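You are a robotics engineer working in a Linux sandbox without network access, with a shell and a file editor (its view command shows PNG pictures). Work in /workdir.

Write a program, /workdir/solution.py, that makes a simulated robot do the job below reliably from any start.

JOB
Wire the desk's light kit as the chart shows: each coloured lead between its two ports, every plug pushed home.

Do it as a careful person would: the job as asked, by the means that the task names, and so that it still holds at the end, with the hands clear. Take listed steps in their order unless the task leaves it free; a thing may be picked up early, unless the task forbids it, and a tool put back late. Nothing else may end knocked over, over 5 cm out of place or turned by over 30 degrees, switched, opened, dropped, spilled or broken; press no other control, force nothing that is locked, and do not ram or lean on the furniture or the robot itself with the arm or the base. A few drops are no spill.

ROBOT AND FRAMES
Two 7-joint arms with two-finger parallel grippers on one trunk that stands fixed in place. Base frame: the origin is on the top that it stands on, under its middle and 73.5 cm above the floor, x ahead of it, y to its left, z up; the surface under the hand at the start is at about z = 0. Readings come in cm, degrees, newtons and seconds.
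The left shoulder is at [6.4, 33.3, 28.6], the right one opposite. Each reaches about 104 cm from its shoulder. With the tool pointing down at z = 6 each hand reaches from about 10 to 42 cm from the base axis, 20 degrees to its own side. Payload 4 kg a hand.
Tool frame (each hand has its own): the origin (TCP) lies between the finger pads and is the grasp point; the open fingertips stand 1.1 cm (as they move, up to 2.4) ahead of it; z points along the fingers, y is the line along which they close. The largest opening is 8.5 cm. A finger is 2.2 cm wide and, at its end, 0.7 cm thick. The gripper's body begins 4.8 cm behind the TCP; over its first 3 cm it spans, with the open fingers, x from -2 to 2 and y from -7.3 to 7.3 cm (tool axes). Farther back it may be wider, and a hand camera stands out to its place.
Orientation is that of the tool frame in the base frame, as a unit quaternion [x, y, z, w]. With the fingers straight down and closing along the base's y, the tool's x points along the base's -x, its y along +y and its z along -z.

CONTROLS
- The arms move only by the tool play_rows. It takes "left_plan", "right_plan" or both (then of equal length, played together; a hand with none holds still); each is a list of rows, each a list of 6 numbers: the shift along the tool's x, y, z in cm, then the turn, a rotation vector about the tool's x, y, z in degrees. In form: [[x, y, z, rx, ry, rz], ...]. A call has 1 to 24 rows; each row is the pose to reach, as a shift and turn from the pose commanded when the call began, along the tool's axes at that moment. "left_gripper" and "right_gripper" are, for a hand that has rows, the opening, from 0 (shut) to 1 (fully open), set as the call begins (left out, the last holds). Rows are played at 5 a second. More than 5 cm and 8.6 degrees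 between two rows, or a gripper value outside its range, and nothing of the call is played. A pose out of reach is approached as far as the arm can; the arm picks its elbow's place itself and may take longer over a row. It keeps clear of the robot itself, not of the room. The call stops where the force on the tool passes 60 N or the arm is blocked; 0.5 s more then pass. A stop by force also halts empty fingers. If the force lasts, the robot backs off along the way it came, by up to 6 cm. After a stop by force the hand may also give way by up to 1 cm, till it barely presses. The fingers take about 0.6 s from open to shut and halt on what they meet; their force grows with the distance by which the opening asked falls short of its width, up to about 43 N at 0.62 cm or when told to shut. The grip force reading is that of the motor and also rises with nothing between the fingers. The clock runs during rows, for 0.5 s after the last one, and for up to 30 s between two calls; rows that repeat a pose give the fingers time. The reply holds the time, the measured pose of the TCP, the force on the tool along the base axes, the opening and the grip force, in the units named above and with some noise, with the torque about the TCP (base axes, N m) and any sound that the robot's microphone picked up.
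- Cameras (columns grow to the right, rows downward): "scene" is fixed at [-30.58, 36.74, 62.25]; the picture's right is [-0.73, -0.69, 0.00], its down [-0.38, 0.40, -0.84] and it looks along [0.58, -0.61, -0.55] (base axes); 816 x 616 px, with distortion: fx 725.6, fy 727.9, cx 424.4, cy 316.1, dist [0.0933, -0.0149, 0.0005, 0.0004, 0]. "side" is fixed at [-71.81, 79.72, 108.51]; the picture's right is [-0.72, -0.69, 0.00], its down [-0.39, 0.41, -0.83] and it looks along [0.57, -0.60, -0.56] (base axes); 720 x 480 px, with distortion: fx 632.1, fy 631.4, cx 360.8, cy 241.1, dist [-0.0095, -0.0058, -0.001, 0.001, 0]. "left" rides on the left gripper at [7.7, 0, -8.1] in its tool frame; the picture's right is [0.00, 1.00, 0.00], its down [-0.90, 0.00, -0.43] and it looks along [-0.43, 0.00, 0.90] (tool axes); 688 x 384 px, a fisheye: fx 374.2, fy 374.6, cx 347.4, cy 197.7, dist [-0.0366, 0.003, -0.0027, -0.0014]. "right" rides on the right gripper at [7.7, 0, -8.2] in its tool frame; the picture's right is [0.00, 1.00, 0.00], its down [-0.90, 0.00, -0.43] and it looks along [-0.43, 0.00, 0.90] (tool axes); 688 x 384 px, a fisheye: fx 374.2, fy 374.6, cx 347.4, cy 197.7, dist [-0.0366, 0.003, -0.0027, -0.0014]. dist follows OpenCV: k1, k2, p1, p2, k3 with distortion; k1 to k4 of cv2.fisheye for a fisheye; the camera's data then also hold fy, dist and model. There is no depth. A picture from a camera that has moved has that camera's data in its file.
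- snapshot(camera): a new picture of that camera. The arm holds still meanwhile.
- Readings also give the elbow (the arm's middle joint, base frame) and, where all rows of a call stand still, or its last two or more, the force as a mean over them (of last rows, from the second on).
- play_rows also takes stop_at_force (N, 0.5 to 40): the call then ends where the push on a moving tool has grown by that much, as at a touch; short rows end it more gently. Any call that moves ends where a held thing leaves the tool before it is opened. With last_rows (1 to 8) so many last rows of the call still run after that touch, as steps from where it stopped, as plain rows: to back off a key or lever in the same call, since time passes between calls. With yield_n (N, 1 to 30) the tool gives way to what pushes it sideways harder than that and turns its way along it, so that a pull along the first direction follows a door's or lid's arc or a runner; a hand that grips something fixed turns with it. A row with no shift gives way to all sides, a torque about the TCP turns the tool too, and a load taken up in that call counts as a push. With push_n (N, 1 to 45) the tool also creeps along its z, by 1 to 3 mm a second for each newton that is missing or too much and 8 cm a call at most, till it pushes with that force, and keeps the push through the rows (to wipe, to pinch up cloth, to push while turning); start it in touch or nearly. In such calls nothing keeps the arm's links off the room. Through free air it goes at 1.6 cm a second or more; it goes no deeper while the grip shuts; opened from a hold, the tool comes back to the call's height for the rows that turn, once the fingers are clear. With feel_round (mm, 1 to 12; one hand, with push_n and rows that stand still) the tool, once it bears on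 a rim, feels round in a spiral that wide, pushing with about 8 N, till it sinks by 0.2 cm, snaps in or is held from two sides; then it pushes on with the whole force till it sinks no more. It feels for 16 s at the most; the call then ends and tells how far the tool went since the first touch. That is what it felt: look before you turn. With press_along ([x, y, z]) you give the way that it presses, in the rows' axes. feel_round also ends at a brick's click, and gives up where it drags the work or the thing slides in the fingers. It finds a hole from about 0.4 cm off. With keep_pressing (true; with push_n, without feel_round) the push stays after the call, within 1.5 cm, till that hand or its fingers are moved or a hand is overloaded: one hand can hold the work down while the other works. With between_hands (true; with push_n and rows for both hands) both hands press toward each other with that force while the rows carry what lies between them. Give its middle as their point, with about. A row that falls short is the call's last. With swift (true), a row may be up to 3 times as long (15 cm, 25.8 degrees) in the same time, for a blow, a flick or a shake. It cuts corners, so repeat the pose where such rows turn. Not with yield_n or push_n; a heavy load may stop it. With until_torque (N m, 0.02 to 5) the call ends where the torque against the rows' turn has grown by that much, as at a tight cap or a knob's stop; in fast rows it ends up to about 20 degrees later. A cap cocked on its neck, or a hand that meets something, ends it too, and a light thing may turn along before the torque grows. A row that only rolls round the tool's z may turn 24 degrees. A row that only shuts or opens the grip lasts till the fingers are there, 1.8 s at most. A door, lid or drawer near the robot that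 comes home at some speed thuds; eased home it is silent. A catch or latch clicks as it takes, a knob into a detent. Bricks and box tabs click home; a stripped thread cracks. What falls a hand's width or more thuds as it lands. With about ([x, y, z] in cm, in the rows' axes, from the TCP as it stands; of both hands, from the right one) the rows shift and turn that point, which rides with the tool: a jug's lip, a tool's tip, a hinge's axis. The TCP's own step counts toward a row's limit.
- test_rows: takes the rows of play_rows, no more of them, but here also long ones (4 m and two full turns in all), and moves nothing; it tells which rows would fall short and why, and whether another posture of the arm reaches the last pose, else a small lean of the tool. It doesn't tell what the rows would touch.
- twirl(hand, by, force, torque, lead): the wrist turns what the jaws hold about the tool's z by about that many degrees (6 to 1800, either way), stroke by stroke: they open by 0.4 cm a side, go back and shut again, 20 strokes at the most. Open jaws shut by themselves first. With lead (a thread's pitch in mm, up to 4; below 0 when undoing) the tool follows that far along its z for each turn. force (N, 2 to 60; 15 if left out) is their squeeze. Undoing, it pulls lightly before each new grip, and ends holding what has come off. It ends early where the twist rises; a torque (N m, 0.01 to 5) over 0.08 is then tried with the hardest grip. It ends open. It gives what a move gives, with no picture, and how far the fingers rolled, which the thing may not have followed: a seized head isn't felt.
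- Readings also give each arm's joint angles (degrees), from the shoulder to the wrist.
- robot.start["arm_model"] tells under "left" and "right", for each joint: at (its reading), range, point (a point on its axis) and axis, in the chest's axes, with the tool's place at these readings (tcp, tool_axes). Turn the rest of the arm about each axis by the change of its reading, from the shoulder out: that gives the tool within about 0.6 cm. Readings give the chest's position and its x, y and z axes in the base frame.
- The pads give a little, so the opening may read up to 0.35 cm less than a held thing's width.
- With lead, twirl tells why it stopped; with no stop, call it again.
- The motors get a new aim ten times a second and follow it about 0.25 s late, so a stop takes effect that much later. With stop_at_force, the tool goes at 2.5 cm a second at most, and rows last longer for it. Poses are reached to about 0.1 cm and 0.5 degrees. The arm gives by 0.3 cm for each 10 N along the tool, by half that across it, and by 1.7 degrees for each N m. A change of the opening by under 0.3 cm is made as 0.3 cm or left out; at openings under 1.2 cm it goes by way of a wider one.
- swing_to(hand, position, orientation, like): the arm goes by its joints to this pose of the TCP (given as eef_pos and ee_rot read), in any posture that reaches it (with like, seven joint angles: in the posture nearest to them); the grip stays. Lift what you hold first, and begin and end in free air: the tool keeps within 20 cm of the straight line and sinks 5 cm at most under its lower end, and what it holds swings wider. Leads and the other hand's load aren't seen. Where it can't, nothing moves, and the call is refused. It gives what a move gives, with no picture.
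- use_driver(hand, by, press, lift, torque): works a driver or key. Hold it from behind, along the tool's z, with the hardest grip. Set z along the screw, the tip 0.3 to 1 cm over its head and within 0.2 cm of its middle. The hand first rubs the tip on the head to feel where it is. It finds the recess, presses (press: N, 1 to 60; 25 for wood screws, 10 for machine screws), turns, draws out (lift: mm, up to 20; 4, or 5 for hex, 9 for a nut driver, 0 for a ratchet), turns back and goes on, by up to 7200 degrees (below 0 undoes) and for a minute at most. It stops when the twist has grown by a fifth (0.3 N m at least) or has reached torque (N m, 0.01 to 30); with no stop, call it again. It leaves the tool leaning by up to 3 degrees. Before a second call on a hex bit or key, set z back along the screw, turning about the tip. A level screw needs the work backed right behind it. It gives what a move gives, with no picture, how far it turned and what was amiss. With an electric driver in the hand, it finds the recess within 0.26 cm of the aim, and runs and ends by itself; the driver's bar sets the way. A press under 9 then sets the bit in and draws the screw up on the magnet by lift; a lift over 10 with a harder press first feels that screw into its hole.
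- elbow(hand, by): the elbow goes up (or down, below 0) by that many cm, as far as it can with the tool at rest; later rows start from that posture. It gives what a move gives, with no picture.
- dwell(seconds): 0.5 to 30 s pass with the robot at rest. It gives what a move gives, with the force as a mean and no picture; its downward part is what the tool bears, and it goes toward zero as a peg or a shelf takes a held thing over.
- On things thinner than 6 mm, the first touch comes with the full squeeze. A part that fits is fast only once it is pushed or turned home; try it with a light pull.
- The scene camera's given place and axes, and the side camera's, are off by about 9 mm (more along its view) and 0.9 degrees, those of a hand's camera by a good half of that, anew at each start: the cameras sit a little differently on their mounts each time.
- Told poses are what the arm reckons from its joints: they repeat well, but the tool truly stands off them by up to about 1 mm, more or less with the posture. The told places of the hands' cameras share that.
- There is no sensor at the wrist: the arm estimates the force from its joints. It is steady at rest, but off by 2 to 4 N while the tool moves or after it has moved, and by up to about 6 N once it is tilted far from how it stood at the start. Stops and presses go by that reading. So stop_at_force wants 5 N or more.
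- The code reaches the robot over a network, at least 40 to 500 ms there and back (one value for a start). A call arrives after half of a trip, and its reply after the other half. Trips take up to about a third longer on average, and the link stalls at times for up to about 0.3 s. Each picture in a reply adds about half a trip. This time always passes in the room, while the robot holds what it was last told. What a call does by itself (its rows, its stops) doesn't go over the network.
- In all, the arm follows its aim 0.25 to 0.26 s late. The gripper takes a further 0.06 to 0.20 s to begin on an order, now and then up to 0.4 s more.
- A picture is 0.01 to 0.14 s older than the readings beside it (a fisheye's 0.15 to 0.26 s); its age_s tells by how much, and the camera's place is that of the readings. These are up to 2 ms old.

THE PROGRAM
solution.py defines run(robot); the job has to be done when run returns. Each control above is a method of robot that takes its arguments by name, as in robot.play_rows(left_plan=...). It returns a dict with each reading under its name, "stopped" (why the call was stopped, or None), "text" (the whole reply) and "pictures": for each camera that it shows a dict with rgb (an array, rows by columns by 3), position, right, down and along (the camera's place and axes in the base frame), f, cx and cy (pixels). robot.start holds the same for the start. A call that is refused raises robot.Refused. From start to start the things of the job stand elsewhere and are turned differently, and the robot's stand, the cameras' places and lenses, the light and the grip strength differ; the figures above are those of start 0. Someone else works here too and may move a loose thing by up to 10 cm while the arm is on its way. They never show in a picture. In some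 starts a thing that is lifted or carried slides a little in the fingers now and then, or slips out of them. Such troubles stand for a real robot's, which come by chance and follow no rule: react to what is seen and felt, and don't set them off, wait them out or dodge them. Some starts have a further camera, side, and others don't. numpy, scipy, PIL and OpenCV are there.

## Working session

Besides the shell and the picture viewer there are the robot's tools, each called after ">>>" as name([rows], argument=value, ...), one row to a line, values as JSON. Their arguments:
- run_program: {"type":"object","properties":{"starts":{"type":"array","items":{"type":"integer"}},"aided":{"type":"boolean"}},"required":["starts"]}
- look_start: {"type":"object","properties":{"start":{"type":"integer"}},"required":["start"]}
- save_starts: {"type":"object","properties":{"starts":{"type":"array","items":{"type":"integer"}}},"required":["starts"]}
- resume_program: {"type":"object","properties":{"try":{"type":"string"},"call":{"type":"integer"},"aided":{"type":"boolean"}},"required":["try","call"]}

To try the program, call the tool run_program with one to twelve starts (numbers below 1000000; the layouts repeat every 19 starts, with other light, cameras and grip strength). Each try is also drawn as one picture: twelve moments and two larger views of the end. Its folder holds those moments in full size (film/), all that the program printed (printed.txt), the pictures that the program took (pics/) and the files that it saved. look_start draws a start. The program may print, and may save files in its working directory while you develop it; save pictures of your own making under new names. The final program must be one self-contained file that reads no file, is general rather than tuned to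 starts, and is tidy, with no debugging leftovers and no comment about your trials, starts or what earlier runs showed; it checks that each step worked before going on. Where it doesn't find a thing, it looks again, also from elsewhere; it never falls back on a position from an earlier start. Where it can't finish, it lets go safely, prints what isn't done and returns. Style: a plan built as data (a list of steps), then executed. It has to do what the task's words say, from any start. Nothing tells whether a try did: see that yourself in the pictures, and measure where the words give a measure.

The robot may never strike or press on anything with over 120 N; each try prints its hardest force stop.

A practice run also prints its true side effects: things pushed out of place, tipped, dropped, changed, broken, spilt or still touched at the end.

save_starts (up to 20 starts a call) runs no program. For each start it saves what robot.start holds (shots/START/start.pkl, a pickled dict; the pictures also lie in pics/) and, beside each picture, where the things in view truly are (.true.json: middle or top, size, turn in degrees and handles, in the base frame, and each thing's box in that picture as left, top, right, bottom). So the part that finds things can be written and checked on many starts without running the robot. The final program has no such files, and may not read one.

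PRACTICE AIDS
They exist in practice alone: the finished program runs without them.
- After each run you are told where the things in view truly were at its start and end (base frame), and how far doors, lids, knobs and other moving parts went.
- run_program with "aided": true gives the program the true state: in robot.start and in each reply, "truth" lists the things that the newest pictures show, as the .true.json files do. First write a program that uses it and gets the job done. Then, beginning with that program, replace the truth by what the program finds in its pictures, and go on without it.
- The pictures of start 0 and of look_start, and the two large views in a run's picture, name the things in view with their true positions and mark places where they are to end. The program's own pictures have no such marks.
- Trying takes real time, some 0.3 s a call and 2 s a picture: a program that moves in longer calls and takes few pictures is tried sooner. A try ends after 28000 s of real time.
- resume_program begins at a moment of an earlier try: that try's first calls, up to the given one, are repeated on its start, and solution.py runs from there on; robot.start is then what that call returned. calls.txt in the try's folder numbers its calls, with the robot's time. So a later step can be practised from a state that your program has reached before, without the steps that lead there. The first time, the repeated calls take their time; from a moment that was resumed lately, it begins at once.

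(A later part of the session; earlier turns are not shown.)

```bash
cd /workdir && sed -n 880,1290p solution.py
```

```text
    def resembles(self, other):
        return self.hand is other.hand and all(np.allclose(a[0], b[0], atol=1.5) and np.allclose(a[1], b[1], atol=0.1)
                                               for a, b in ((self.grasp, other.grasp), (self.goal, other.goal)))

    def path(self, board):
        """The tool's poses from over the grasp to the goal, and up again.

        Before its port, a plug is held up where the camera sees only mat behind it.
        """
        (p, R), (goal, facing), inward = self.grasp, self.goal, board.axes[:, 0]
        sight = facing @ np.subtract([0, 0, 1.8], CAMERA_PLACE)
        back = inward * (np.clip(CARRY_HEIGHT * sight @ inward / -sight[2] + 0.6, 3.6, 9) if self.port else 0)
        free = p - inward * (1.5 if self.plug.port else 0)
        lifted = free + UP * self.lift
        over = (goal - back + UP * (CARRY_HEIGHT - PORT_HEIGHT if self.port else self.lift), facing)
        half_turn = Rot.from_rotvec(Rot.from_matrix(R.T @ facing).as_rotvec() / 2).as_matrix()
        halfway = (lifted + over[0]) / 2, turn(180 * self.long_way) @ R @ half_turn
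        return [(p - HOVER * R[:, 2], R), (p, R), (free, R), (lifted, R), halfway, over, (goal, facing),
                (goal - 5 * facing[:, 2], facing)]

    def passes_the_robot(self):
        """Whether the hand and its camera keep off the mast and the other arm all through the turn on the way."""
        p, R = batch(spread(self.path(self.hand.board)[3:6], 3, 15))
        return gaps(hand_balls(p, R), self.hand.obstacles).min() > 0.3


def batch(poses):
    """Poses as an array of places and an array of axes."""
    return map(np.array, zip(*poses))


def carried(pose, source, target):
    """The pose that a tool takes when it moves the frame source onto the frame target."""
    change = target[1] @ source[1].T
    return target[0] + change @ (pose[0] - source[0]), change @ pose[1]


def plug_balls(plug):
    wide = plug.colour == "black"
    return with_radius(plug.world(np.outer([-1.9, -0.7, 0, 0.7, 1.9], [1, 0, 0])),
                       [0.4, *[0.88 if wide else 0.75] * 3, 0.6 if wide else 0.35])


def furniture(board):
    """Balls along the edges that fingers coming from above could meet: the board, its neighbours, the robot's feet."""
    edges = [[(6, -27.3, 1.4), (-0.3, -27.3, 1.4), (-0.4, -24, 1.6), (-0.5, 32, 1.8)],
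             [(4, -25.4, 4), (0, -25.4, 4), (0, 30.5, 4)], [(4, -25.4, 5.9), (0, -25.4, 5.9), (0, 30.5, 5.9)],
             [(1.2, -25, 7), (1.2, 30.5, 7)], [(4, -25, 7), (4, 30.5, 7)],
             [(4, 34, 3.4), (-6.5, 34, 3.4), (-6.5, 42, 3.4)], [(-20, 44, 4), (4, 44, 4)],
             [(-19, -38, 2), (4, -38, 2)], [(-17, -38, 7.5), (4, -38, 7.5)]]
    points = [board.world(resample(np.array(edge, float), 0.6)) for edge in edges]
    circle = np.array([[np.cos(a), np.sin(a), 0] for a in np.linspace(0, 2 * np.pi, 48)])
    points += [circle * 5 + [x, y, z] for x, y, _ in FEET for z in (1, 5, 9)]
    return with_radius(np.vstack(points), 0.3)


def on_mat(board, points):
    """Which points lie on the free part of the desk."""
    x, y, _ = np.moveaxis(board.local(points), -1, 0)
    feet = np.linalg.norm(points[..., None, :2] - FEET[:, :2], axis=-1).min(-1)
    return (x < -1.2) & (y > -31) & (y < 33) & (feet > 6.5) & (points[..., 0] > 4)


def clearance(p, R, opening, balls, over_plug=False):
    """For a batch of grasps, the room between the balls and the fingers with the space that they close on."""
    near = balls[np.linalg.norm(balls[:, None, :2] - p[None, :, :2], axis=2).min(1) < 13]
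    q = (near[None, :, :3] - p[:, None]) @ R
    q[..., 1] = abs(q[..., 1])
    boxes = finger_boxes(opening)
    boxes[0, 0, 1] = 0
    room = np.full(q.shape[:2], 3.0)
    for low, high in boxes:
        room = np.minimum(room, np.linalg.norm(np.maximum(0, np.maximum(low - q, q - high)), axis=2) - near[:, 3])
    if over_plug:
        covering = (near[:, 2] > 1.5) & (near[:, 3] != 0.3) & (abs(q[..., 0]) < 3.0) & (q[..., 1] < 0.9)
        room[covering] = np.minimum(room[covering], 0)
    return room.min(1, initial=3.0)


def grasp_pose(point, yaw, lean, roll, opening, bite=0.6, floor=0.1):
    """Tool pose for a pinch at a point: bite deep in the fingers, or as deep as the floor under their tips allows."""
    R, tip = tool_down(yaw, lean, roll), fingertip(opening)
    droop = 1.1 * abs(R[2, 0]) + (opening / 2 + 0.7) * abs(R[2, 1])
    bite = min(bite, (point[2] - floor - droop) / -R[2, 2])
    return point - (tip - bite) * R[:, 2], R


@cache
def plug_holds(colour, opening):
    """Tool poses that take a lying plug for plugging it in, in the plug's own frame, and how unhandy each is."""
    height = half_body(colour)[2]
    choices = [(facing, lean, back + max(0.0, 0.042 * lean - 0.1)) for facing in (-1, 1) for lean in LEANS
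               for back in (0.3, 0.75) if back < 0.5 or lean < 10]
    p, R = batch(grasp_pose(np.array([-back, 0, height]), 180 * (facing < 0), -facing * lean, 0, opening)
                 for facing, lean, back in choices)
    costs = [(lean / 14) ** 2 * 0.7 + back - 0.3 + 0.5 * (facing > 0) for facing, lean, back in choices]
    return p - UP * height, R, costs


def headings_along(line):
    """The directions of a line's strides seen from above, in radians, without jumps."""
    x, y = np.diff(line[:, :2], axis=0).T
    return np.unwrap(np.arctan2(y, x))


def bending(headings):
    """The tightest bend in a cord, in radians a centimetre, from the headings along its lead."""
    return abs(headings[..., 3:-1] - headings[..., 1:-3]).max(-1) / 2


def dragged(line, anchored, index, shift, twist):
    """How a lead comes to lie for a batch of moves, each taking its line at an index, shifting and turning it there.

    The lead is a springy chain whose ends, the plugs, have most of the friction; an anchored first plug stays put.
    Gives the points of the line, the headings between them, and its tightest bend on the way.
    """
    count, lengths = len(line), np.linalg.norm(np.diff(line[:, :2], axis=0), axis=1)
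    start = np.r_[line[0, :2], headings_along(line)]
    bends, follows = np.diff(np.eye(count + 1)[2:], axis=0), np.tri(count, count - 1, -1)
    spring = 1000 * bends.T @ bends
    friction = np.r_[20, np.ones(count - 2), 20] * np.where(line[:, 2] > 0.9, 0.1, 1)
    friction[:2] += 1e4 * anchored
    held = abs(np.arange(count) - np.clip(index, 0.5, count - 1.5)[:, None]) < 1.1
    flat = line[:, 0] + 1j * line[:, 1]
    state, points, tightest = np.tile(start, (len(index), 1)), np.tile(flat, (len(index), 1)), 0.0
    for part in [*np.linspace(0, 1, 9)[1:], 0]:
        pinned = held & (part > 0)
        goal = (flat - flat[index, None]) * np.exp(1j * np.radians(twist * part))[:, None]
        goal = np.where(pinned, goal + (flat[index] + part * shift)[:, None], points)
        for _ in range(3):
            links = lengths * np.exp(1j * state[:, 2:])
            slopes = np.concatenate([np.broadcast_to([1, 1j], (*points.shape, 2)), 1j * links[:, None] * follows], 2)
            weights = np.where(pinned, 1e4, friction / (abs(goal - points) + 0.3))
            weighted = slopes.conj().transpose(0, 2, 1) * weights[:, None]
            pull = (weighted @ (goal - points)[..., None]).real - spring @ (state - 0.8 * start)[..., None]
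            state = state + np.linalg.solve((weighted @ slopes).real + spring, pull)[..., 0]
            points = state[:, :2] @ [[1], [1j]] + lengths * np.exp(1j * state[:, 2:]) @ follows.T
        tightest = np.maximum(tightest, bending(state[:, 2:]))
    return np.stack([points.real, points.imag, points.real * 0 + line[:, 2]], 2), state[:, 2:], tightest


def crowding(room):
    """The cost of a grasp that leaves the fingers this much room; 100 and more rules it out."""
    return np.where(room < 0.08, 100, 0) + 6 * np.maximum(0, 0.6 - room) ** 2 + 0.2 * np.maximum(0, 1.5 - room)


def loop_of(board, ports):
    """Where a lead will run once it is plugged into both ports."""
    a, b = (PORTS[name][0] for name in ports)
    radius = abs(a - b) / 2
    leg = SEATED + TIP + max(0.0, CORD_LENGTH + 0.5 - np.pi * radius) / 2 + 0.5
    bow = [(-leg - radius * np.sin(t), (a + b) / 2 + (a - b) / 2 * np.cos(t), 3.3) for t in np.linspace(0, np.pi, 12)]
    return board.world(resample(np.array([(0, a, 3.7), *bow, (0, b, 3.7)]), 0.5))


def depth_in(points, loop):
    """How far points lie inside a loop, seen from above; below 0 outside it."""
    outline = loop[:, :2].astype(np.float32)
    return np.array([cv2.pointPolygonTest(outline, (float(x), float(y)), True) for x, y, _ in points])


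def risk_under(points, loop, margin):
    """How surely things at these points are covered by a loop: 1 up to the margin outside it, 0 well beyond that."""
    return np.clip(1 + (depth_in(points, loop) + margin) / 2, 0, 1)


def crosses(line, other):
    """Whether two lines of points meet, seen from above."""
    a, b = (resample(np.array(points)[:, :2], 0.4) for points in (line, other))
    return np.linalg.norm(a[:, None] - b, axis=2).min() < 0.3


def side_by_side(colour, other):
    """Whether the chart has these two leads beside each other, so that they have no reason to cross."""
    a, b = (sorted(PORTS[port][0] for port in WIRING[name]) for name in (colour, other))
    return a[1] < b[0] or b[1] < a[0]


class Planner:
    """Chooses the next carry from the leads as they lie."""

    def __init__(self, hands, hand, leads, under, tries, barred):
        self.hands, self.hand, self.board = hands, hand, hand.board
        self.leads, self.under, self.tries, self.barred = leads, under, tries, barred
        self.fixed = furniture(self.board)
        self.loops = {colour: loop_of(self.board, ports) for colour, ports in WIRING.items()}
        self.loose = [plug for lead in leads.values() for plug in lead.plugs if not plug.home]
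        self.chance = np.random.default_rng(sum(tries.values()))
        self.arrivals = cache(self.arrivals)

    def partner(self, plug):
        return next(other for other in self.leads[plug.colour].plugs if other is not plug)

    def cord_from(self, plug):
        lead = self.leads[plug.colour]
        return lead.cord if lead.plugs[0] is plug else np.vstack([plug.world([-TIP, 0, 0]), lead.cord[-2::-1]])

    def line_to(self, plug):
        """The whole lead as points, from its other plug's middle to this one's."""
        partner = self.partner(plug)
        return np.vstack([partner.centre, partner.world([-TIP, 0, 0]), self.cord_from(plug)[-2::-1], plug.centre])

    def route(self, plug, port):
        """The way over the desk that the plug takes to the port."""
        return [plug.centre, *self.board.world([(-x, PORTS[port][0], PORT_HEIGHT) for x in (7, SEATED)])]

    def hooks(self, colour, way):
        """Whether carrying this lead along the way would take it back over one that it lies under, and link the two."""
        return any(crosses(way, self.line_to(self.leads[other].plugs[0]))
                   for other in self.under[colour] if side_by_side(colour, other))

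    def sweep(self, plug, headings):
        """How far the plug has to turn for a lead with these headings to end as a plain bow, with no curl."""
        first, last = np.degrees(headings[..., 0]), np.degrees(headings[..., -1])
        bow = -180 if self.port_for(plug) == WIRING[plug.colour][0] else 180
        return 360 * np.round((first + bow) / 360) + self.board.yaw - last

    def port_for(self, plug):
        """Which of its lead's two ports the plug goes to: the one left free, else the one on its own side."""
        left, right = WIRING[plug.colour]
        other = self.partner(plug)
        if plug.port or other.port:
            return plug.port or (left if other.port == right else right)
        return left if self.board.local(plug.centre)[1] > self.board.local(other.centre)[1] else right

    def others(self, colour):
        """Balls for everything but the lead of this colour."""
        leads = [lead for lead in self.leads.values() if lead.colour != colour and lead.plugs]
        return np.vstack([self.fixed] + [plug_balls(plug) for lead in leads for plug in lead.plugs]
                         + [with_radius(resample(lead.cord, 0.4), 0.24) for lead in leads])

    def arrivals(self, colour, port, opening):
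        """The holds with which an arm reaches the port: the hold's number, the arm, its roll and pose, the cost."""
        p, R, costs = plug_holds(colour, opening)
        found = []
        for hand in self.hands:
            home = seated_plug(hand.board, colour, port)
            for roll in (0,) if colour == "black" else (0, 10, -10, 18, -18):
                axes = home.axes @ turn(roll=roll)
                goal, facing = home.centre + p @ axes.T, axes @ R
                reached = np.minimum(hand.ease(goal, facing), hand.ease(goal + [-3.6, 0, 2.6], facing)) > 0
                extra = 0.06 * abs(roll) + 0.5 * (hand is not self.hand)
                found += [(k, hand, roll, (goal[k], facing[k]), costs[k] + extra) for k in np.flatnonzero(reached)]
        return found

    def insertions(self, plug, port, balls, plays=(0.3, 0.45, 0.7), margin=0.0):
        """Ways to take the plug to the port that have room and seem in reach, the best first."""
        found = []
        for play in plays:
            opening = 2 * (half_body(plug.colour)[1] + play)
            p, R, _ = plug_holds(plug.colour, opening)
            p, R = plug.world(p), plug.axes @ R
            room = crowding(clearance(p, R, opening, balls, True) - margin) + 5 * (0.7 - play) ** 2
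            eases = {hand: hand.ease_from_above(p, R) - margin for hand in self.hands}
            found += [Carry(plug, (p[k], R[k]), opening, goal, cost + room[k] + 0.15 * max(0, 3 - eases[hand][k]) ** 2,
                            hand, CARRY_HEIGHT - plug.centre[2], port, roll)
                      for k, hand, roll, goal, cost in self.arrivals(plug.colour, port, opening)
                      if room[k] < 50 and eases[hand][k] > 0]
        return sorted(found, key=lambda carry: carry.cost)

    def with_postures(self, carries):
        """Those of the carries for which their arm has a posture, the best first."""
        found = []
        for hand in self.hands:
            mine, kinds = [], set()
            for carry in carries:
                kind = tuple(np.round(np.r_[carry.grasp[1][:, :2].ravel() * 20, carry.goal[1][:, :2].ravel() * 20,
                                            carry.goal[0] / 3]))
                wanted = carry.hand is hand and kind not in kinds and len(mine) < 28
                if wanted and not any(map(carry.resembles, self.barred)) and carry.passes_the_robot():
                    mine.append(carry)
                    kinds.add(kind)
            if mine:
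                postures, strains = hand.chain.postures([x.path(hand.board) for x in mine], hand.obstacles, hand.joints)
                found += [replace(carry, posture=q, cost=carry.cost + 0.1 * strain)
                          for carry, q, strain in zip(mine, postures, strains) if strain < 100]
        return sorted(found, key=lambda carry: carry.cost)

    def own_balls(self, plug, beyond):
        """The plug's partner, and its cord from some centimetres on."""
        return np.vstack([plug_balls(self.partner(plug)), with_radius(self.cord_from(plug)[beyond:], 0.24)])

    def covering(self, plug):
        """What the lead will span once this plug is home: its whole loop, or one leg of it."""
        if self.partner(plug).port:
            return self.loops[plug.colour]
        y = PORTS[self.port_for(plug)][0]
        return self.board.world([(0, y - 0.4, 3), (-9, y - 0.4, 3), (-9, y + 0.4, 3), (0, y + 0.4, 3)])

    def trapped(self, plug, area):
        """For the other plugs on the desk, how surely each would come to lie under the area."""
        return [(risk_under([other.centre], area, 1.8)[0], other)
                for other in self.loose if other is not plug and not other.port]

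    def ways_after(self, plug, balls, nearer=0.0, wider=0.0):
        """Ways for the partner of this plug from where it is likely to lie, or near there, once this one is home."""
        y = PORTS[self.port_for(plug)][0]
        offset = self.board.local(self.partner(plug).centre)[1] - y
        side, pulled = np.sign(offset), np.clip((abs(offset) - 6) / 14, 0, 1)
        place = self.board.world([-10.5 - (3 - nearer) * pulled, y + side * (10 + 6.5 * pulled + wider), 0])
        yaw = self.board.yaw + side * (57 + (35 - 5 * nearer) * pulled)
        port = next(name for name in WIRING[plug.colour] if name != self.port_for(plug))
        return self.insertions(lying_plug(plug.colour, place, yaw), port, balls, (0.45,))

    def stranding(self, plug):
        """How likely it is that plugging this one in first drags its partner to where no arm can take it."""
        return np.mean([not self.ways_after(plug, self.fixed, *off) for off in ((0, 0), (4, 0), (0, 2), (4, 2))])

    def fold(self, plug, lines):
        """For lines of its lead, by how many centimetres the cord folds over the other plug once this one is home.

        That plug is pushed out of the way if it points along the board, and stays put if it points at it.
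        """
        port = self.port_for(plug)
        middle, boot = (self.board.local(lines[..., k, :]).T for k in (0, 1))
        aside = (middle[1] - PORTS[port][0]) * (-1 if port == WIRING[plug.colour][0] else 1)
        return np.interp(abs(bearing_of(middle - boot)), [55, 75], [6, -2]) - aside

    def harm(self, plug):
        """How much trouble it makes for the rest of the job to plug this one in now.

        In turn: covering loose plugs now or later, covering cords, being pulled from under other leads, cutting them
        off from their ports, and leaving its own other plug hard to take or under its own cord.
        """
        colour, loop, area = plug.colour, self.loops[plug.colour], self.covering(plug)
        waiting = {other.colour for other in self.loose} - {colour}
        harm = 8 * sum(risk for risk, _ in self.trapped(plug, area))
        harm += 2 * sum(risk for risk, other in self.trapped(plug, loop) if other.colour != colour)
        harm += 1.5 * sum(depth_in(self.leads[other].cord, loop).max() > 0 for other in waiting)
        harm += 4 * len(self.under[colour] & waiting)
        harm += 6 * sum(crosses(self.route(other, self.port_for(other)), area) and crosses(self.line_to(other), area)
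                        for other in self.loose if side_by_side(colour, other.colour))
        if not self.partner(plug).port:
            ways = self.ways_after(plug, self.others(colour))
            harm += 2 + (min(0.5 * ways[0].cost, 2.5) if ways else 3)
            harm += 14 * max(0.0, self.stranding(plug) - self.stranding(self.partner(plug)))
            harm += np.clip(3 * self.fold(plug, self.line_to(plug)), 0, 9)
        return harm

    def plugging(self, plug, port):
        """The ways to fill this plug's port; none if the plug should rather be laid elsewhere first.

        If the lead is folded over this plug, its other plug is moved to the port instead, which opens the fold.
        """
        tried, shifted, partner = self.tries[port, "plug"], self.tries[port, "shift"], self.partner(plug)
        folded = partner.home and not plug.port and plug.quality > 0.7 and self.fold(partner, self.line_to(partner)) > 4
        if folded and self.tries[partner.port, "unplug"] < 2:
            return self.insertions(partner, port, self.others(plug.colour))
        hooking = shifted < 3 and self.hooks(plug.colour, self.route(plug, port))
        if plug.quality <= 0.7 or tried > 2 + 2 * shifted or hooking:
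            return []
        sweep = self.sweep(plug, headings_along(self.line_to(plug)))
        long_way = not plug.port and 180 < abs(sweep) < 250 and shifted < 3
        balls = np.vstack([self.others(plug.colour), self.own_balls(plug, 4)])
        return [replace(carry, long_way=long_way) for carry in self.insertions(plug, port, balls)]

    def choose(self):
        """The carries that would serve best now, the best first."""
        direct, ranked = {plug: self.plugging(plug, self.port_for(plug)) for plug in self.loose}, []
        for plug, ways in direct.items():
            port = self.port_for(plug)
            # A plug that stands short in its port comes first.
            harm = -3 if plug.port else self.harm(plug)
            harm += 1.5 * self.tries[port, "plug"] + 1.5 * self.tries[port, "shift"] * (not ways)
            # A lead that can't be taken at either end has to be moved sooner or later, so that counts for less.
            detour = 6 if ways or direct.get(self.partner(plug)) else 3
            ranked.append((harm + (ways[0].cost if ways else detour), harm, detour, plug))
        lowest, best = np.inf, []
        for estimate, harm, detour, plug in sorted(ranked, key=lambda entry: entry[0]):
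            if estimate < lowest:
                cost, ways = self.work_out(plug, self.with_postures(direct[plug]), detour)
                if harm + cost < lowest:
                    lowest, best = harm + cost, ways
        return best if best and best[0].cost < 20 else self.unplugging() or best

    def unplugging(self):
        """A last resort: ways to take out a plug whose cord covers a loose one, and to lay it on the desk."""
        def distance(plug):
            leg = self.line_to(plug)[-8:, :2]
            return min(np.linalg.norm(leg - other.centre[:2], axis=1).min() for other in self.loose)

        homes = [plug for lead in self.leads.values() for plug in lead.plugs
                 if plug.home and self.loose and distance(plug) < 4 and not self.tries[plug.port, "unplug"]]
        return next(filter(None, map(self.shifts, sorted(homes, key=distance))), [])

    def work_out(self, plug, ways, detour):
        """The cost and the carries of taking on this plug next, which may mean moving it, or one in its way, first."""
        if not ways:
            ways = self.shifts(plug)
            return detour + max(0, ways[0].cost - 9) if ways else np.inf, ways
        area, patience = self.covering(plug), 2 + 3 * self.tries[self.port_for(plug), "unplug"]
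        for risk, other in self.trapped(plug, area):
            if risk > 0.7 and not plug.port and self.tries[self.port_for(other), "shift"] < patience:
                freeing = self.shifts(other, area if other.colour == plug.colour else self.loops[plug.colour])
                return (ways[0].cost, freeing) if freeing and freeing[0].cost < 15 else (ways[0].cost + 8, ways)
        return ways[0].cost, ways

    def handholds(self, plug, line, balls):
        """Places on the lead's line where fingers have room and reach: cost, index on the line, pose, opening, arm."""
        found, bodies, lead = [], {0: self.partner(plug), len(line) - 1: plug}, self.leads[plug.colour]
        plain = lead.plain[::-1 if lead.plugs[0] is plug else 1]
        places = [i for i, body in bodies.items() if body.quality > 0.7 and not body.port] \
            + [i for i in range(2, len(line) - 2) if plain[i - 1] > 0.6]
        for i in [len(line) - 1] if plug.port else places:
            yaw = bodies[i].yaw if i in bodies else bearing_of(line[i + 1] - line[i - 1])
            choices = list(product((180, 0), (0, 10, -10, 20, -20), (0, 12, -12) if i in bodies else (0,)))
            opening, *depth = (2 * half_body(plug.colour)[1] + 0.8,) if i in bodies else (1.7, 1.5, 0.0)
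            p, R = batch(grasp_pose(line[i], yaw + flip, lean, roll, opening, *depth) for flip, lean, roll in choices)
            costs = crowding(clearance(p, R, opening, balls) - 0.1)
            costs += 0.8 * (i not in bodies) + 0.08 * (len(line) - i) + 3 * (line[i, 2] > 1)
            costs += [(lean / 14) ** 2 + 0.15 * abs(roll) + 100 * (abs(lean) + abs(roll) > 30)
```

```bash
cd /workdir && sed -n 1290,1700p solution.py
```

```text
            costs += [(lean / 14) ** 2 + 0.15 * abs(roll) + 100 * (abs(lean) + abs(roll) > 30)
                      + 0.4 * (np.cos(np.radians(yaw + flip)) > 0.5) for flip, lean, roll in choices]
            for hand in self.hands:
                ease = hand.ease_from_above(p, R)
                extra = 0.15 * np.maximum(0, 3 - ease) ** 2 + 0.5 * (hand is not self.hand)
                found += [(costs[k] + extra[k], i, (p[k], R[k]), opening, hand)
                          for k in np.flatnonzero((costs < 50) & (ease > 0))]
        return found

    def tugs(self, plug, line, balls):
        """Moves of the lead that an arm can make, picked by chance: the carry, its index, its shift and twist."""
        holds, found = self.handholds(plug, line, balls), []
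        leads = self.others(plug.colour)[len(self.fixed):]
        overhead = np.linalg.norm(line[:, None, :2] - leads[leads[:, 2] > 2, :2], axis=2).min(initial=9) < 1.5
        odds = np.exp(-np.array([hold[0] for hold in holds]) / 2)
        rise = 0.15 - bool(plug.port) * (PORT_HEIGHT - half_body(plug.colour)[2])
        for k in self.chance.choice(len(holds), 2500, p=odds / odds.sum()) if holds else ():
            cost, i, grasp, opening, hand = holds[k]
            shift = self.chance.uniform(2, 14) * np.exp(2j * np.pi * self.chance.random())
            twist = self.chance.normal(0, 22)
            place = line[i] + [shift.real, shift.imag, rise]
            taut = self.partner(plug).home and np.linalg.norm(place - line[1]) > 0.92 * (i - 1)
            if len(found) < 500 and not taut and on_mat(self.board, place):
                goal = carried(grasp, (line[i], np.eye(3)), (place, turn(twist)))
                if hand.ease_from_above(goal[0][None], goal[1][None]) > 0.5:
                    body = {0: self.partner(plug), len(line) - 1: plug}.get(i)
                    carry = Carry(body or plug, grasp, opening, goal, cost + 0.12 * abs(shift) + 0.01 * abs(twist),
                                  hand, 0.8 if overhead or plug.port else 2.5, cord_point=None if body else line[i])
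                    found.append((carry, i, shift, twist))
        return found

    def prospect(self, plug, port, balls):
        """How badly a plug would lie for plugging in, allowing for its coming to lie a little off."""
        ways = self.insertions(plug, port, balls, (0.45,))
        if ways:
            safe = self.insertions(plug, port, balls, (0.45,), margin=1.0)
            return 0.4 * min(ways[0].cost, 7) + (0.3 * min(safe[0].cost, 7) if safe else 3)
        p, R = batch([grasp_pose(plug.centre, plug.yaw + 180, 0, 0, 2.8)])
        return 9 + 2 * max(0, 1.5 - clearance(p, R, 2.8, balls, True)[0]) \
            + 0.4 * max(0, 3 - max(hand.ease(p, R)[0] for hand in self.hands))

    def drawbacks(self, plug, line, lines, headings, tightest, avoid):
        """What is wrong with each of the ways in which the lead could come to lie, apart from its plug's place.

        In turn: lying across other leads, hardly having moved, curls, kinks, a long turn to the port, leaving the mat,
        the other plug coming close to the board or under a fold, and either plug lying where a lead is going to run.
        """
        partner, others = self.partner(plug), self.others(plug.colour)[len(self.fixed)::2]
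        crossings = np.linalg.norm(lines[:, :, None, :2] - others[:, :2], axis=3).min(2, initial=9) < 0.9
        costs = 0.25 * np.minimum(crossings.sum(1), 8)
        costs += 3 * np.maximum(0, 2.5 - np.linalg.norm(lines[:, -1] - plug.centre, axis=1))
        costs += 30 * np.maximum(0, ((headings[:, 5:] - headings[:, :-5]) ** 2).sum(1) / 25 - 0.45)
        costs += 35 * np.maximum(0, tightest - max(0.43, bending(headings_along(line)) + 0.05))
        costs += 0.04 * np.maximum(0, abs(self.sweep(plug, headings)) - 130)
        costs += 6 * (~on_mat(self.board, lines) & on_mat(self.board, line)).sum(1)
        closest = max(-5, self.board.local(partner.centre)[0] + 0.2)
        costs += 1.5 * np.maximum(0, self.board.local(lines[:, 0])[:, 0] - closest)
        costs += 0 if partner.port else np.clip(self.fold(plug, lines), 0, 4)
        areas = [(0.4, self.loops[other]) for other in {x.colour for x in self.loose} - {plug.colour}]
        areas += [] if avoid is None else [(4.6, avoid)]
        for (weight, area), end in product(areas, (-1,) if partner.home else (-1, 0)):
            costs += weight * risk_under(lines[:, end], area, 2.5)
        return costs

    def shifts(self, plug, avoid=None):
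        """Ways to lay the plug where it can be picked up, by pulling at its lead, the best first."""
        colour, port, partner, line = plug.colour, self.port_for(plug), self.partner(plug), self.line_to(plug)
        balls = np.vstack([self.others(colour)] + [plug_balls(partner)] * bool(partner.port))
        tugs = self.tugs(plug, line, balls)
        if not tugs:
            return []
        carries, *moves = zip(*tugs)
        lines, headings, tightest = dragged(line, partner.home, *map(np.array, moves))
        costs = self.drawbacks(plug, line, lines, headings, tightest, avoid) + [carry.cost for carry in carries]
        prospects, found = {}, []
        for k in np.argsort(costs)[:300]:
            laid = lying_plug(colour, lines[k, -1], np.degrees(headings[k, -1]))
            spot = (*np.round(laid.centre[:2]), round(laid.yaw / 15))
            if spot not in prospects:
                prospects[spot] = self.prospect(laid, port, balls) + 8 * self.hooks(colour, self.route(laid, port))
            found.append(replace(carries[k], cost=costs[k] + prospects[spot]))
        found = [self.with_room(carry, balls) for carry in sorted(found, key=lambda x: x.cost)[:80]]
        return self.with_postures(sorted((carry for carry in found if carry.cost < 100), key=lambda x: x.cost))

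    def with_room(self, carry, balls):
        """The shift with a cost for what the fingers would run into, and the widest opening that they can let go by."""
        p, R = batch(spread(carry.path(self.board)[3:-1], 1.5, 20))
        cost = 100 * (clearance(p, R, carry.opening, self.fixed).min() < 0.1) + 8 * self.hooks(carry.plug.colour, p) \
            + 7 * max(0, 0.4 - clearance(p, R, carry.opening, balls).min())
        wide = [opening for opening in (2.6, 3.4, 4.2) if clearance(p[-1:], R[-1:], opening, balls)[0] > 0.3]
        return replace(carry, cost=carry.cost + cost, release=max(wide, default=0.0))


# ---------------------------------------------------------------- the steps

# Views of the ports: the camera's yaw and lean, how far it is before them, and the end of the row that it favours.
PORT_VIEWS = [(90, 0, 10, 0), (50, 8, 13, 0), (0, 12, 15, 1), (0, 12, 15, -1), (-50, 8, 13, 0), (-90, 0, 10, 0)]
MOST_CARRIES, MOST_SETBACKS = 45, 30


class Setback(Exception):
    """A step did not come off."""


def require(condition, trouble):
    if not condition:
        raise Setback(trouble)


def camera_at(p, R):
    """The tool pose that puts the hand's camera at p."""
    return p - R @ CAMERA_PLACE, R


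class Job:
    """The steps of the job, and what is known between them. A step may return further steps to be done next."""

    def __init__(self, robot):
        self.left, self.right = self.hands = [Hand(robot, side) for side in ("left", "right")]
        for hand, other in (self.hands, self.hands[::-1]):
            hand.obstacles = np.vstack([MAST_BALLS, other.rest_balls])
        self.hand, self.port_views, self.calibrated, self.barred = self.right, [], [], []
        self.views, self.leads, self.under, self.tries, self.clicks = [], {}, {}, Counter(), Counter()
        self.planned, self.carry, self.held, self.vain_looks = None, None, None, 0

    def missing(self):
        """The ports whose plugs were not seen to be home at the last look."""
        home = {plug.port for lead in self.leads.values() for plug in lead.plugs if plug.home}
        return [(colour, port) for colour, port in CONNECTIONS if port not in home]

    def park(self):
        require(self.hand.travel(*self.hand.rest, self.hand.rest_joints), "the arm did not get to its resting place")

    def use(self, hand):
        """Hands the desk over to this arm."""
        if hand is not self.hand:
            self.park()
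            self.hand = hand

    def seek_board(self):
        """Looks for the row of ports, from one place after another."""
        for x, y in [(17, -16), (14, 2), (20, -30), (11, -14), (24, -12)]:
            if self.hand.travel(*camera_at([x, y, 20], tool_down(0, 12))) and (board := find_board(self.hand.look())):
                self.left.board = self.right.board = board
                return
        raise Setback("the kit's board was not found")

    def view_ports(self):
        """Takes pictures of the empty ports from several sides, where this arm gets a good view with ease."""
        hand, board = self.hand, self.hand.board
        hand.grip(2)
        for yaw, lean, back, end in PORT_VIEWS:
            R, places = tool_down(yaw * hand.outward, lean), board.world([(-back, y, 20) for y in range(-27, 40, 3)])
            rays = np.array([board.port(name) for name in PORTS]) - places[:, None]
            across, down, ahead = np.moveaxis(rays @ R @ CAMERA_AXES, 2, 0)
            in_picture = (abs(across) < 1.1 * ahead) & (abs(down) < 0.48 * ahead)
            shown = (in_picture & (np.linalg.norm(rays, axis=2) < 32)).sum(1)
            poses = [camera_at(place, R) for place in places]
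            postures, strains = hand.chain.postures([[pose] for pose in poses], hand.obstacles, hand.joints)
            k = np.argmax(shown - 0.08 * strains + 0.15 * end * hand.outward * places[:, 1])
            if strains[k] < 100 and shown[k] and hand.travel(*poses[k], postures[k]):
                self.port_views.append((hand.look(), self.hands.index(hand)))

    def calibrate(self):
        """Works out where the ports are, and how each hand's camera sits on its mount."""
        require(self.port_views, "the ports were not seen")
        for hand, fit in zip(self.hands, adjust(*zip(*self.port_views), self.hand.board)):
            if fit:
                hand.mount, hand.board = fit
                self.calibrated.append(hand)
        require(self.calibrated, "the pictures of the ports do not agree")

    def plugged(self, views):
        """The plugs that are seen in their ports, and whether each is home.

        The finest measure is how much farther a plug stands out than the others. One that was not heard to click is
        allowed next to nothing, and one that was a little. If it was pushed in anew and clicked again, it need only
        look seated.
        """
        found = {}
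        for colour, port in CONNECTIONS:
            plug, short = standing_out(views, self.hand.board, colour, port)
            if plug.quality > (0.45 if self.clicks[port] else 0.75) and short < 1:
                found[plug] = short
            else:
                self.clicks[port] = 0
        usual = np.median([0, *found.values()])
        limits = min(0.1, usual + 0.06), min(0.25, usual + 0.13), 0.25
        return [replace(plug, home=short < limits[min(self.clicks[plug.port], 2)]) for plug, short in found.items()]

    def survey(self):
        """Looks down on the desk till all the leads are made out, or there is no further place to look from."""
        if self.hand not in self.calibrated:
            self.use(self.calibrated[0])
        hand, board = self.hand, self.hand.board
        views = self.views = []
        for stations in ([(-1, 15, 36), (-1, -13, 36)], [(-6, 28, 32), (-6, 1, 32), (-6, -26, 32)]):
            places = board.world(stations)
            places[:, 1] = np.clip(places[:, 1], hand.base[1] - 58, hand.base[1] + 58)
            for place in places[::1 if hand.aim[0][1] > places[:, 1].mean() else -1]:
                if hand.travel(*camera_at(place, tool_down(180, -5))):
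                    if hand.width < 8:
                        hand.grip(8.5)
                    views.append(hand.look())
            require(views, "the arm did not get over the desk")
            seated = self.plugged(views)
            self.leads = {colour: find_lead(views, board, colour, [plug for plug in seated if plug.colour == colour])
                          for colour in WIRING}
            if all(lead.plugs and all(x.home or x.quality > 0.7 for x in lead.plugs) for lead in self.leads.values()):
                break
        found = {colour: lead for colour, lead in self.leads.items() if lead.plugs}
        self.under = {colour: {other for other in found if other != colour and lies_under(views, lead, found[other])}
                      for colour, lead in found.items()}

    def decide(self):
        """Lists the steps of the next carry; none once the job is done."""
        if not self.missing() or sum(self.tries.values()) >= MOST_CARRIES:
            return []
        planner = Planner(self.calibrated, self.hand, self.leads, self.under, self.tries, self.barred)
        ways = planner.choose()
        if not ways:
            self.tries["look"] += 1
            self.vain_looks += 1
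            other = self.calibrated[self.calibrated.index(self.hand) - 1]
            return [(self.use, other), (self.survey,), (self.decide,)] if self.vain_looks < 4 else []
        first, self.vain_looks = ways[0], 0
        kind = "unplug" if first.plug.home else "plug" if first.port else "shift"
        self.tries[planner.port_for(first.plug), kind] += 1
        return [(self.use, first.hand), (self.approach, [way for way in ways if way.hand is first.hand][:4]),
                (self.take_aim,), (self.pinch,), (self.bring,), (self.push_home if first.port else self.set_down,),
                (self.let_go,), (self.survey,), (self.decide,)]

    def approach(self, ways):
        """Goes over the plug, for the first of these ways that the arm can follow to its end."""
        for way in ways:
            self.planned, self.carry = way, replace(way)
            hover, *rest = way.path(self.hand.board)
            self.hand.grip(way.opening)
            if self.hand.travel(*hover, way.posture) and self.hand.can_follow(*rest):
                return
            self.barred.append(way)
        raise Setback("the arm can't follow the way")

    def require_way(self, is_open, trouble):
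        """Unless its way is open, gives up the carry and keeps its like from being planned again."""
        if not is_open:
            self.barred.append(self.planned)
            raise Setback(trouble)

    def take_aim(self):
        """Checks from close by that the lead still lies there, and corrects the grasp."""
        hand, carry = self.hand, self.carry
        view, old = hand.look(), carry.plug
        if carry.cord_point is None:
            plug = fit_plug([view], hand.board, old, [0.4, 0.4, 0, 0, 0, 8])
            moved = np.linalg.norm(plug.centre - old.centre)
            require(plug.quality > 0.65 and moved < 0.9, "the plug is not where it was")
            if not old.port and may_be_propped(old, self.leads):
                plug = tilted([*self.views, view], hand.board, plug)
            carry.plug, carry.grasp = plug, carried(carry.grasp, (old.centre, old.axes), (plug.centre, plug.axes))
        else:
            p, R = carry.grasp
            offset = cord_offset(view, hand.board, old.colour, carry.cord_point, R[:, 1])
            require(offset is not None, "the cord is not where it was")
            carry.grasp = p + offset * R[:, 1], R
        self.require_way(hand.can_follow(*carry.path(hand.board)[1:]), "the arm can't follow the corrected way")

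    def pinch(self):
        """Lowers the fingers round the plug or cord and shuts them."""
        hand, carry = self.hand, self.carry
        p, R = carry.grasp
        hand.move((p - 6 * R[:, 2], R))
        arrived = hand.move((p, R), step=0.4, stop_at_force=7)
        require(np.linalg.norm(hand.pose[0] - p) < (0.4 if arrived else 0.25), "the fingers came down on something")
        hand.grip(0)
        self.held = Plug(carry.plug.colour, (carry.plug.centre - hand.pose[0]) @ R * [1, 0, 1], R.T @ carry.plug.axes)
        require(self.has_hold(), "the fingers did not close on what they were meant to")

    def has_hold(self):
        """Whether the opening is that of the plug or cord that should be in the fingers."""
        if self.carry.cord_point is not None:
            return 0.12 < self.hand.width < 0.8
        return abs(self.hand.width - 2 * half_body(self.held.colour)[1]) < 0.22

    def bring(self):
        """Takes what is held, out of its port if need be, over its goal; gives up if the cord is caught."""
        free, *way = self.carry.path(self.hand.board)[2:-2]
        drawn_out = not self.carry.plug.port or self.hand.move(free, step=0.25, stop_at_force=35)
        arrived = drawn_out and self.hand.move(free, *way, step=0.5, stop_at_force=12)
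        require(self.has_hold(), "it slipped out of the fingers")
        self.require_way(arrived, "the lead is caught, or the arm can't go on")

    def set_down(self):
        """Lays the lead on the desk; the next survey shows how it came to lie."""
        self.hand.move(self.carry.goal, step=0.4, stop_at_force=7)
        self.hand.grip(max(self.carry.opening, self.carry.release))
        self.held = None

    def line_up(self, pitch):
        """Looks how the plug sits in the fingers. Gives the tool pose at which it is home, its nose up by pitch."""
        hand, (p, R) = self.hand, self.hand.pose
        if np.linalg.norm(hand.aim[0] - p) > 0.12:
            hand.aim = hand.pose
        believed = replace(self.held, centre=p + R @ self.held.centre, axes=R @ self.held.axes)
        views = [hand.look()]
        plug = fit_plug(views, hand.board, believed, [0.3, 0, 0.15, 0, 0, 0])
        # Unless the plug has plainly slid up or down, the grasp tells its height better than one picture does.
        if abs(plug.centre[2] - believed.centre[2]) < 0.2:
            plug = fit_plug(views, hand.board, believed, [0.3, 0, 0, 0, 0, 0])
        require(plug.quality > 0.4, "the plug is not seen in the fingers")
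        home = seated_plug(hand.board, plug.colour, self.carry.port)
        return carried((p, R), (plug.centre, plug.axes), (home.centre, home.axes @ turn(0, pitch, self.carry.roll)))

    def push_home(self):
        """Sets the plug to the port, feels for the hole if it bears on the rim, and pushes till it clicks."""
        hand, inward = self.hand, self.hand.board.axes[:, 0]
        lookout, pitch = hand.aim, 0
        for _ in range(3):
            goal, R = self.line_up(pitch)
            self.require_way(hand.can_follow((goal - 1.6 * inward, R), (goal, R)), "the arm can't bring it to the port")

            def short():
                return (goal - hand.pose[0]) @ inward

            hand.clicked = False
            require(hand.move((goal - 1.6 * inward, R), step=0.5, stop_at_force=12), "the way to the port is barred")
            hand.move((goal + 1.2 * inward, R), step=0.25, stop_at_force=12)
            if 0.75 < short() < 1.5 and not hand.clicked and self.has_hold():
                hand.play([hand.aim] * 5, push_n=25, feel_round=4, press_along=(inward @ R).tolist())
            # The arm gives, so the push grows with the distance by which it is sent past the port. A stop by force
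            # draws the hand back a little, so there is one firm push even if the plug has clicked already.
            seat = hand.pose[0] + short() * inward
            for past in (1.3, 1.9, 2.5):
                if short() < 0.85 and self.has_hold() and -hand.force @ inward < 34:
                    hand.move((seat + past * inward, R), step=0.15, stop_at_force=36)
                if hand.clicked:
                    break
            rise = hand.pose[0][2] - goal[2]
            hand.move((seat - short() * inward, R), settle=0)
            require(self.has_hold(), "it slipped out of the fingers")
            self.clicks[self.carry.port] += hand.clicked
            # Without a click, a plug is let go only if it seems to be fully in and holds against a light pull.
            deep, drawn_out = short() < 0.1, (seat - (short() + 2.5) * inward, R)
            if hand.clicked or (deep and not hand.move(drawn_out, step=0.15, stop_at_force=8)):
                self.held = None
                return
            require(not deep, "the plug slid in the fingers instead of going in")
            require(hand.move(drawn_out, lookout, step=0.4, stop_at_force=30), "the plug is stuck")
            # A plug that hangs nose down in the fingers lifts the hand when its tip finds the hole, and the reverse.
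            if abs(rise) < 0.15:
                break
            pitch += 7 * np.sign(rise)
        raise Setback("the plug did not go in")

    def put_back(self):
        """After a setback, lays what the fingers still hold where it came from, or else on the desk right below."""
        hand = self.hand
        if self.held is not None and hand.width > 0.12:
            (p, R), (back, facing) = hand.aim, self.carry.grasp
            if self.carry.plug.port:
                back = back - hand.board.axes[:, 0] * 5 - UP * (PORT_HEIGHT - half_body(self.held.colour)[2])
            if np.linalg.norm(p - back) > 0.5:
                high = max(p[2], back[2] + 2)
                p = p - hand.board.axes[:, 0] * np.clip(hand.board.local(p)[0] + 4, 0, 2) * bool(self.carry.port)
                if not hand.move((p, R), (np.r_[back[:2], high], facing), (back, facing), step=0.5, stop_at_force=12):
                    hand.move((np.r_[hand.aim[0][:2], back[2]], hand.aim[1]), step=0.4, stop_at_force=7)
        self.held = None

    def let_go(self):
        """Opens the fingers, no more than there is room for, and takes them up out of the leads."""
        hand = self.hand
        if hand.width < 1.9:
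            hand.grip(max(hand.width + 1.0, self.carry.opening if self.carry else 0))
        p, R = hand.aim
        if p[2] < 10:
            hand.move((p - 5 * R[:, 2], R), step=1.5, settle=0)
        hand.move((np.r_[hand.aim[0][:2], max(hand.aim[0][2], 12)], hand.aim[1]), settle=0)
        if not hand.glide(hand.raised(hand.aim[0], 16)):
            hand.swing(hand.raised(hand.aim[0], 22), hand.aim[1], hand.joints)


def run(robot):
    job = Job(robot)
    opening = [(job.use, job.left), (job.seek_board,), (job.view_ports,), (job.use, job.right), (job.view_ports,),
               (job.calibrate,), (job.use, job.left), (job.survey,), (job.decide,)]
    letting_go = [(job.put_back,), (job.let_go,)]
    recovery = letting_go + [(job.survey,), (job.decide,)]
    plan, setbacks = list(opening), 0
    while plan:
        step, *arguments = plan.pop(0)
        try:
            plan = (step(*arguments) or []) + plan
        except (Setback, robot.Refused) as setback:
            print(f"{step.__name__}: {setback}")
            setbacks += 1
            if not job.calibrated:
                plan = list(opening) if setbacks < 3 else []
            elif setbacks < MOST_SETBACKS:
                plan = list(recovery)
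            else:
                plan = list(letting_go) if setbacks == MOST_SETBACKS else []
    job.hand.travel(*job.hand.rest, job.hand.rest_joints)
    for colour, port in job.missing():
        print(f"Not done: the {colour} plug is not home in {port}.")
    if not job.missing():
        print("All four leads are wired as the chart shows, with every plug home.")
```

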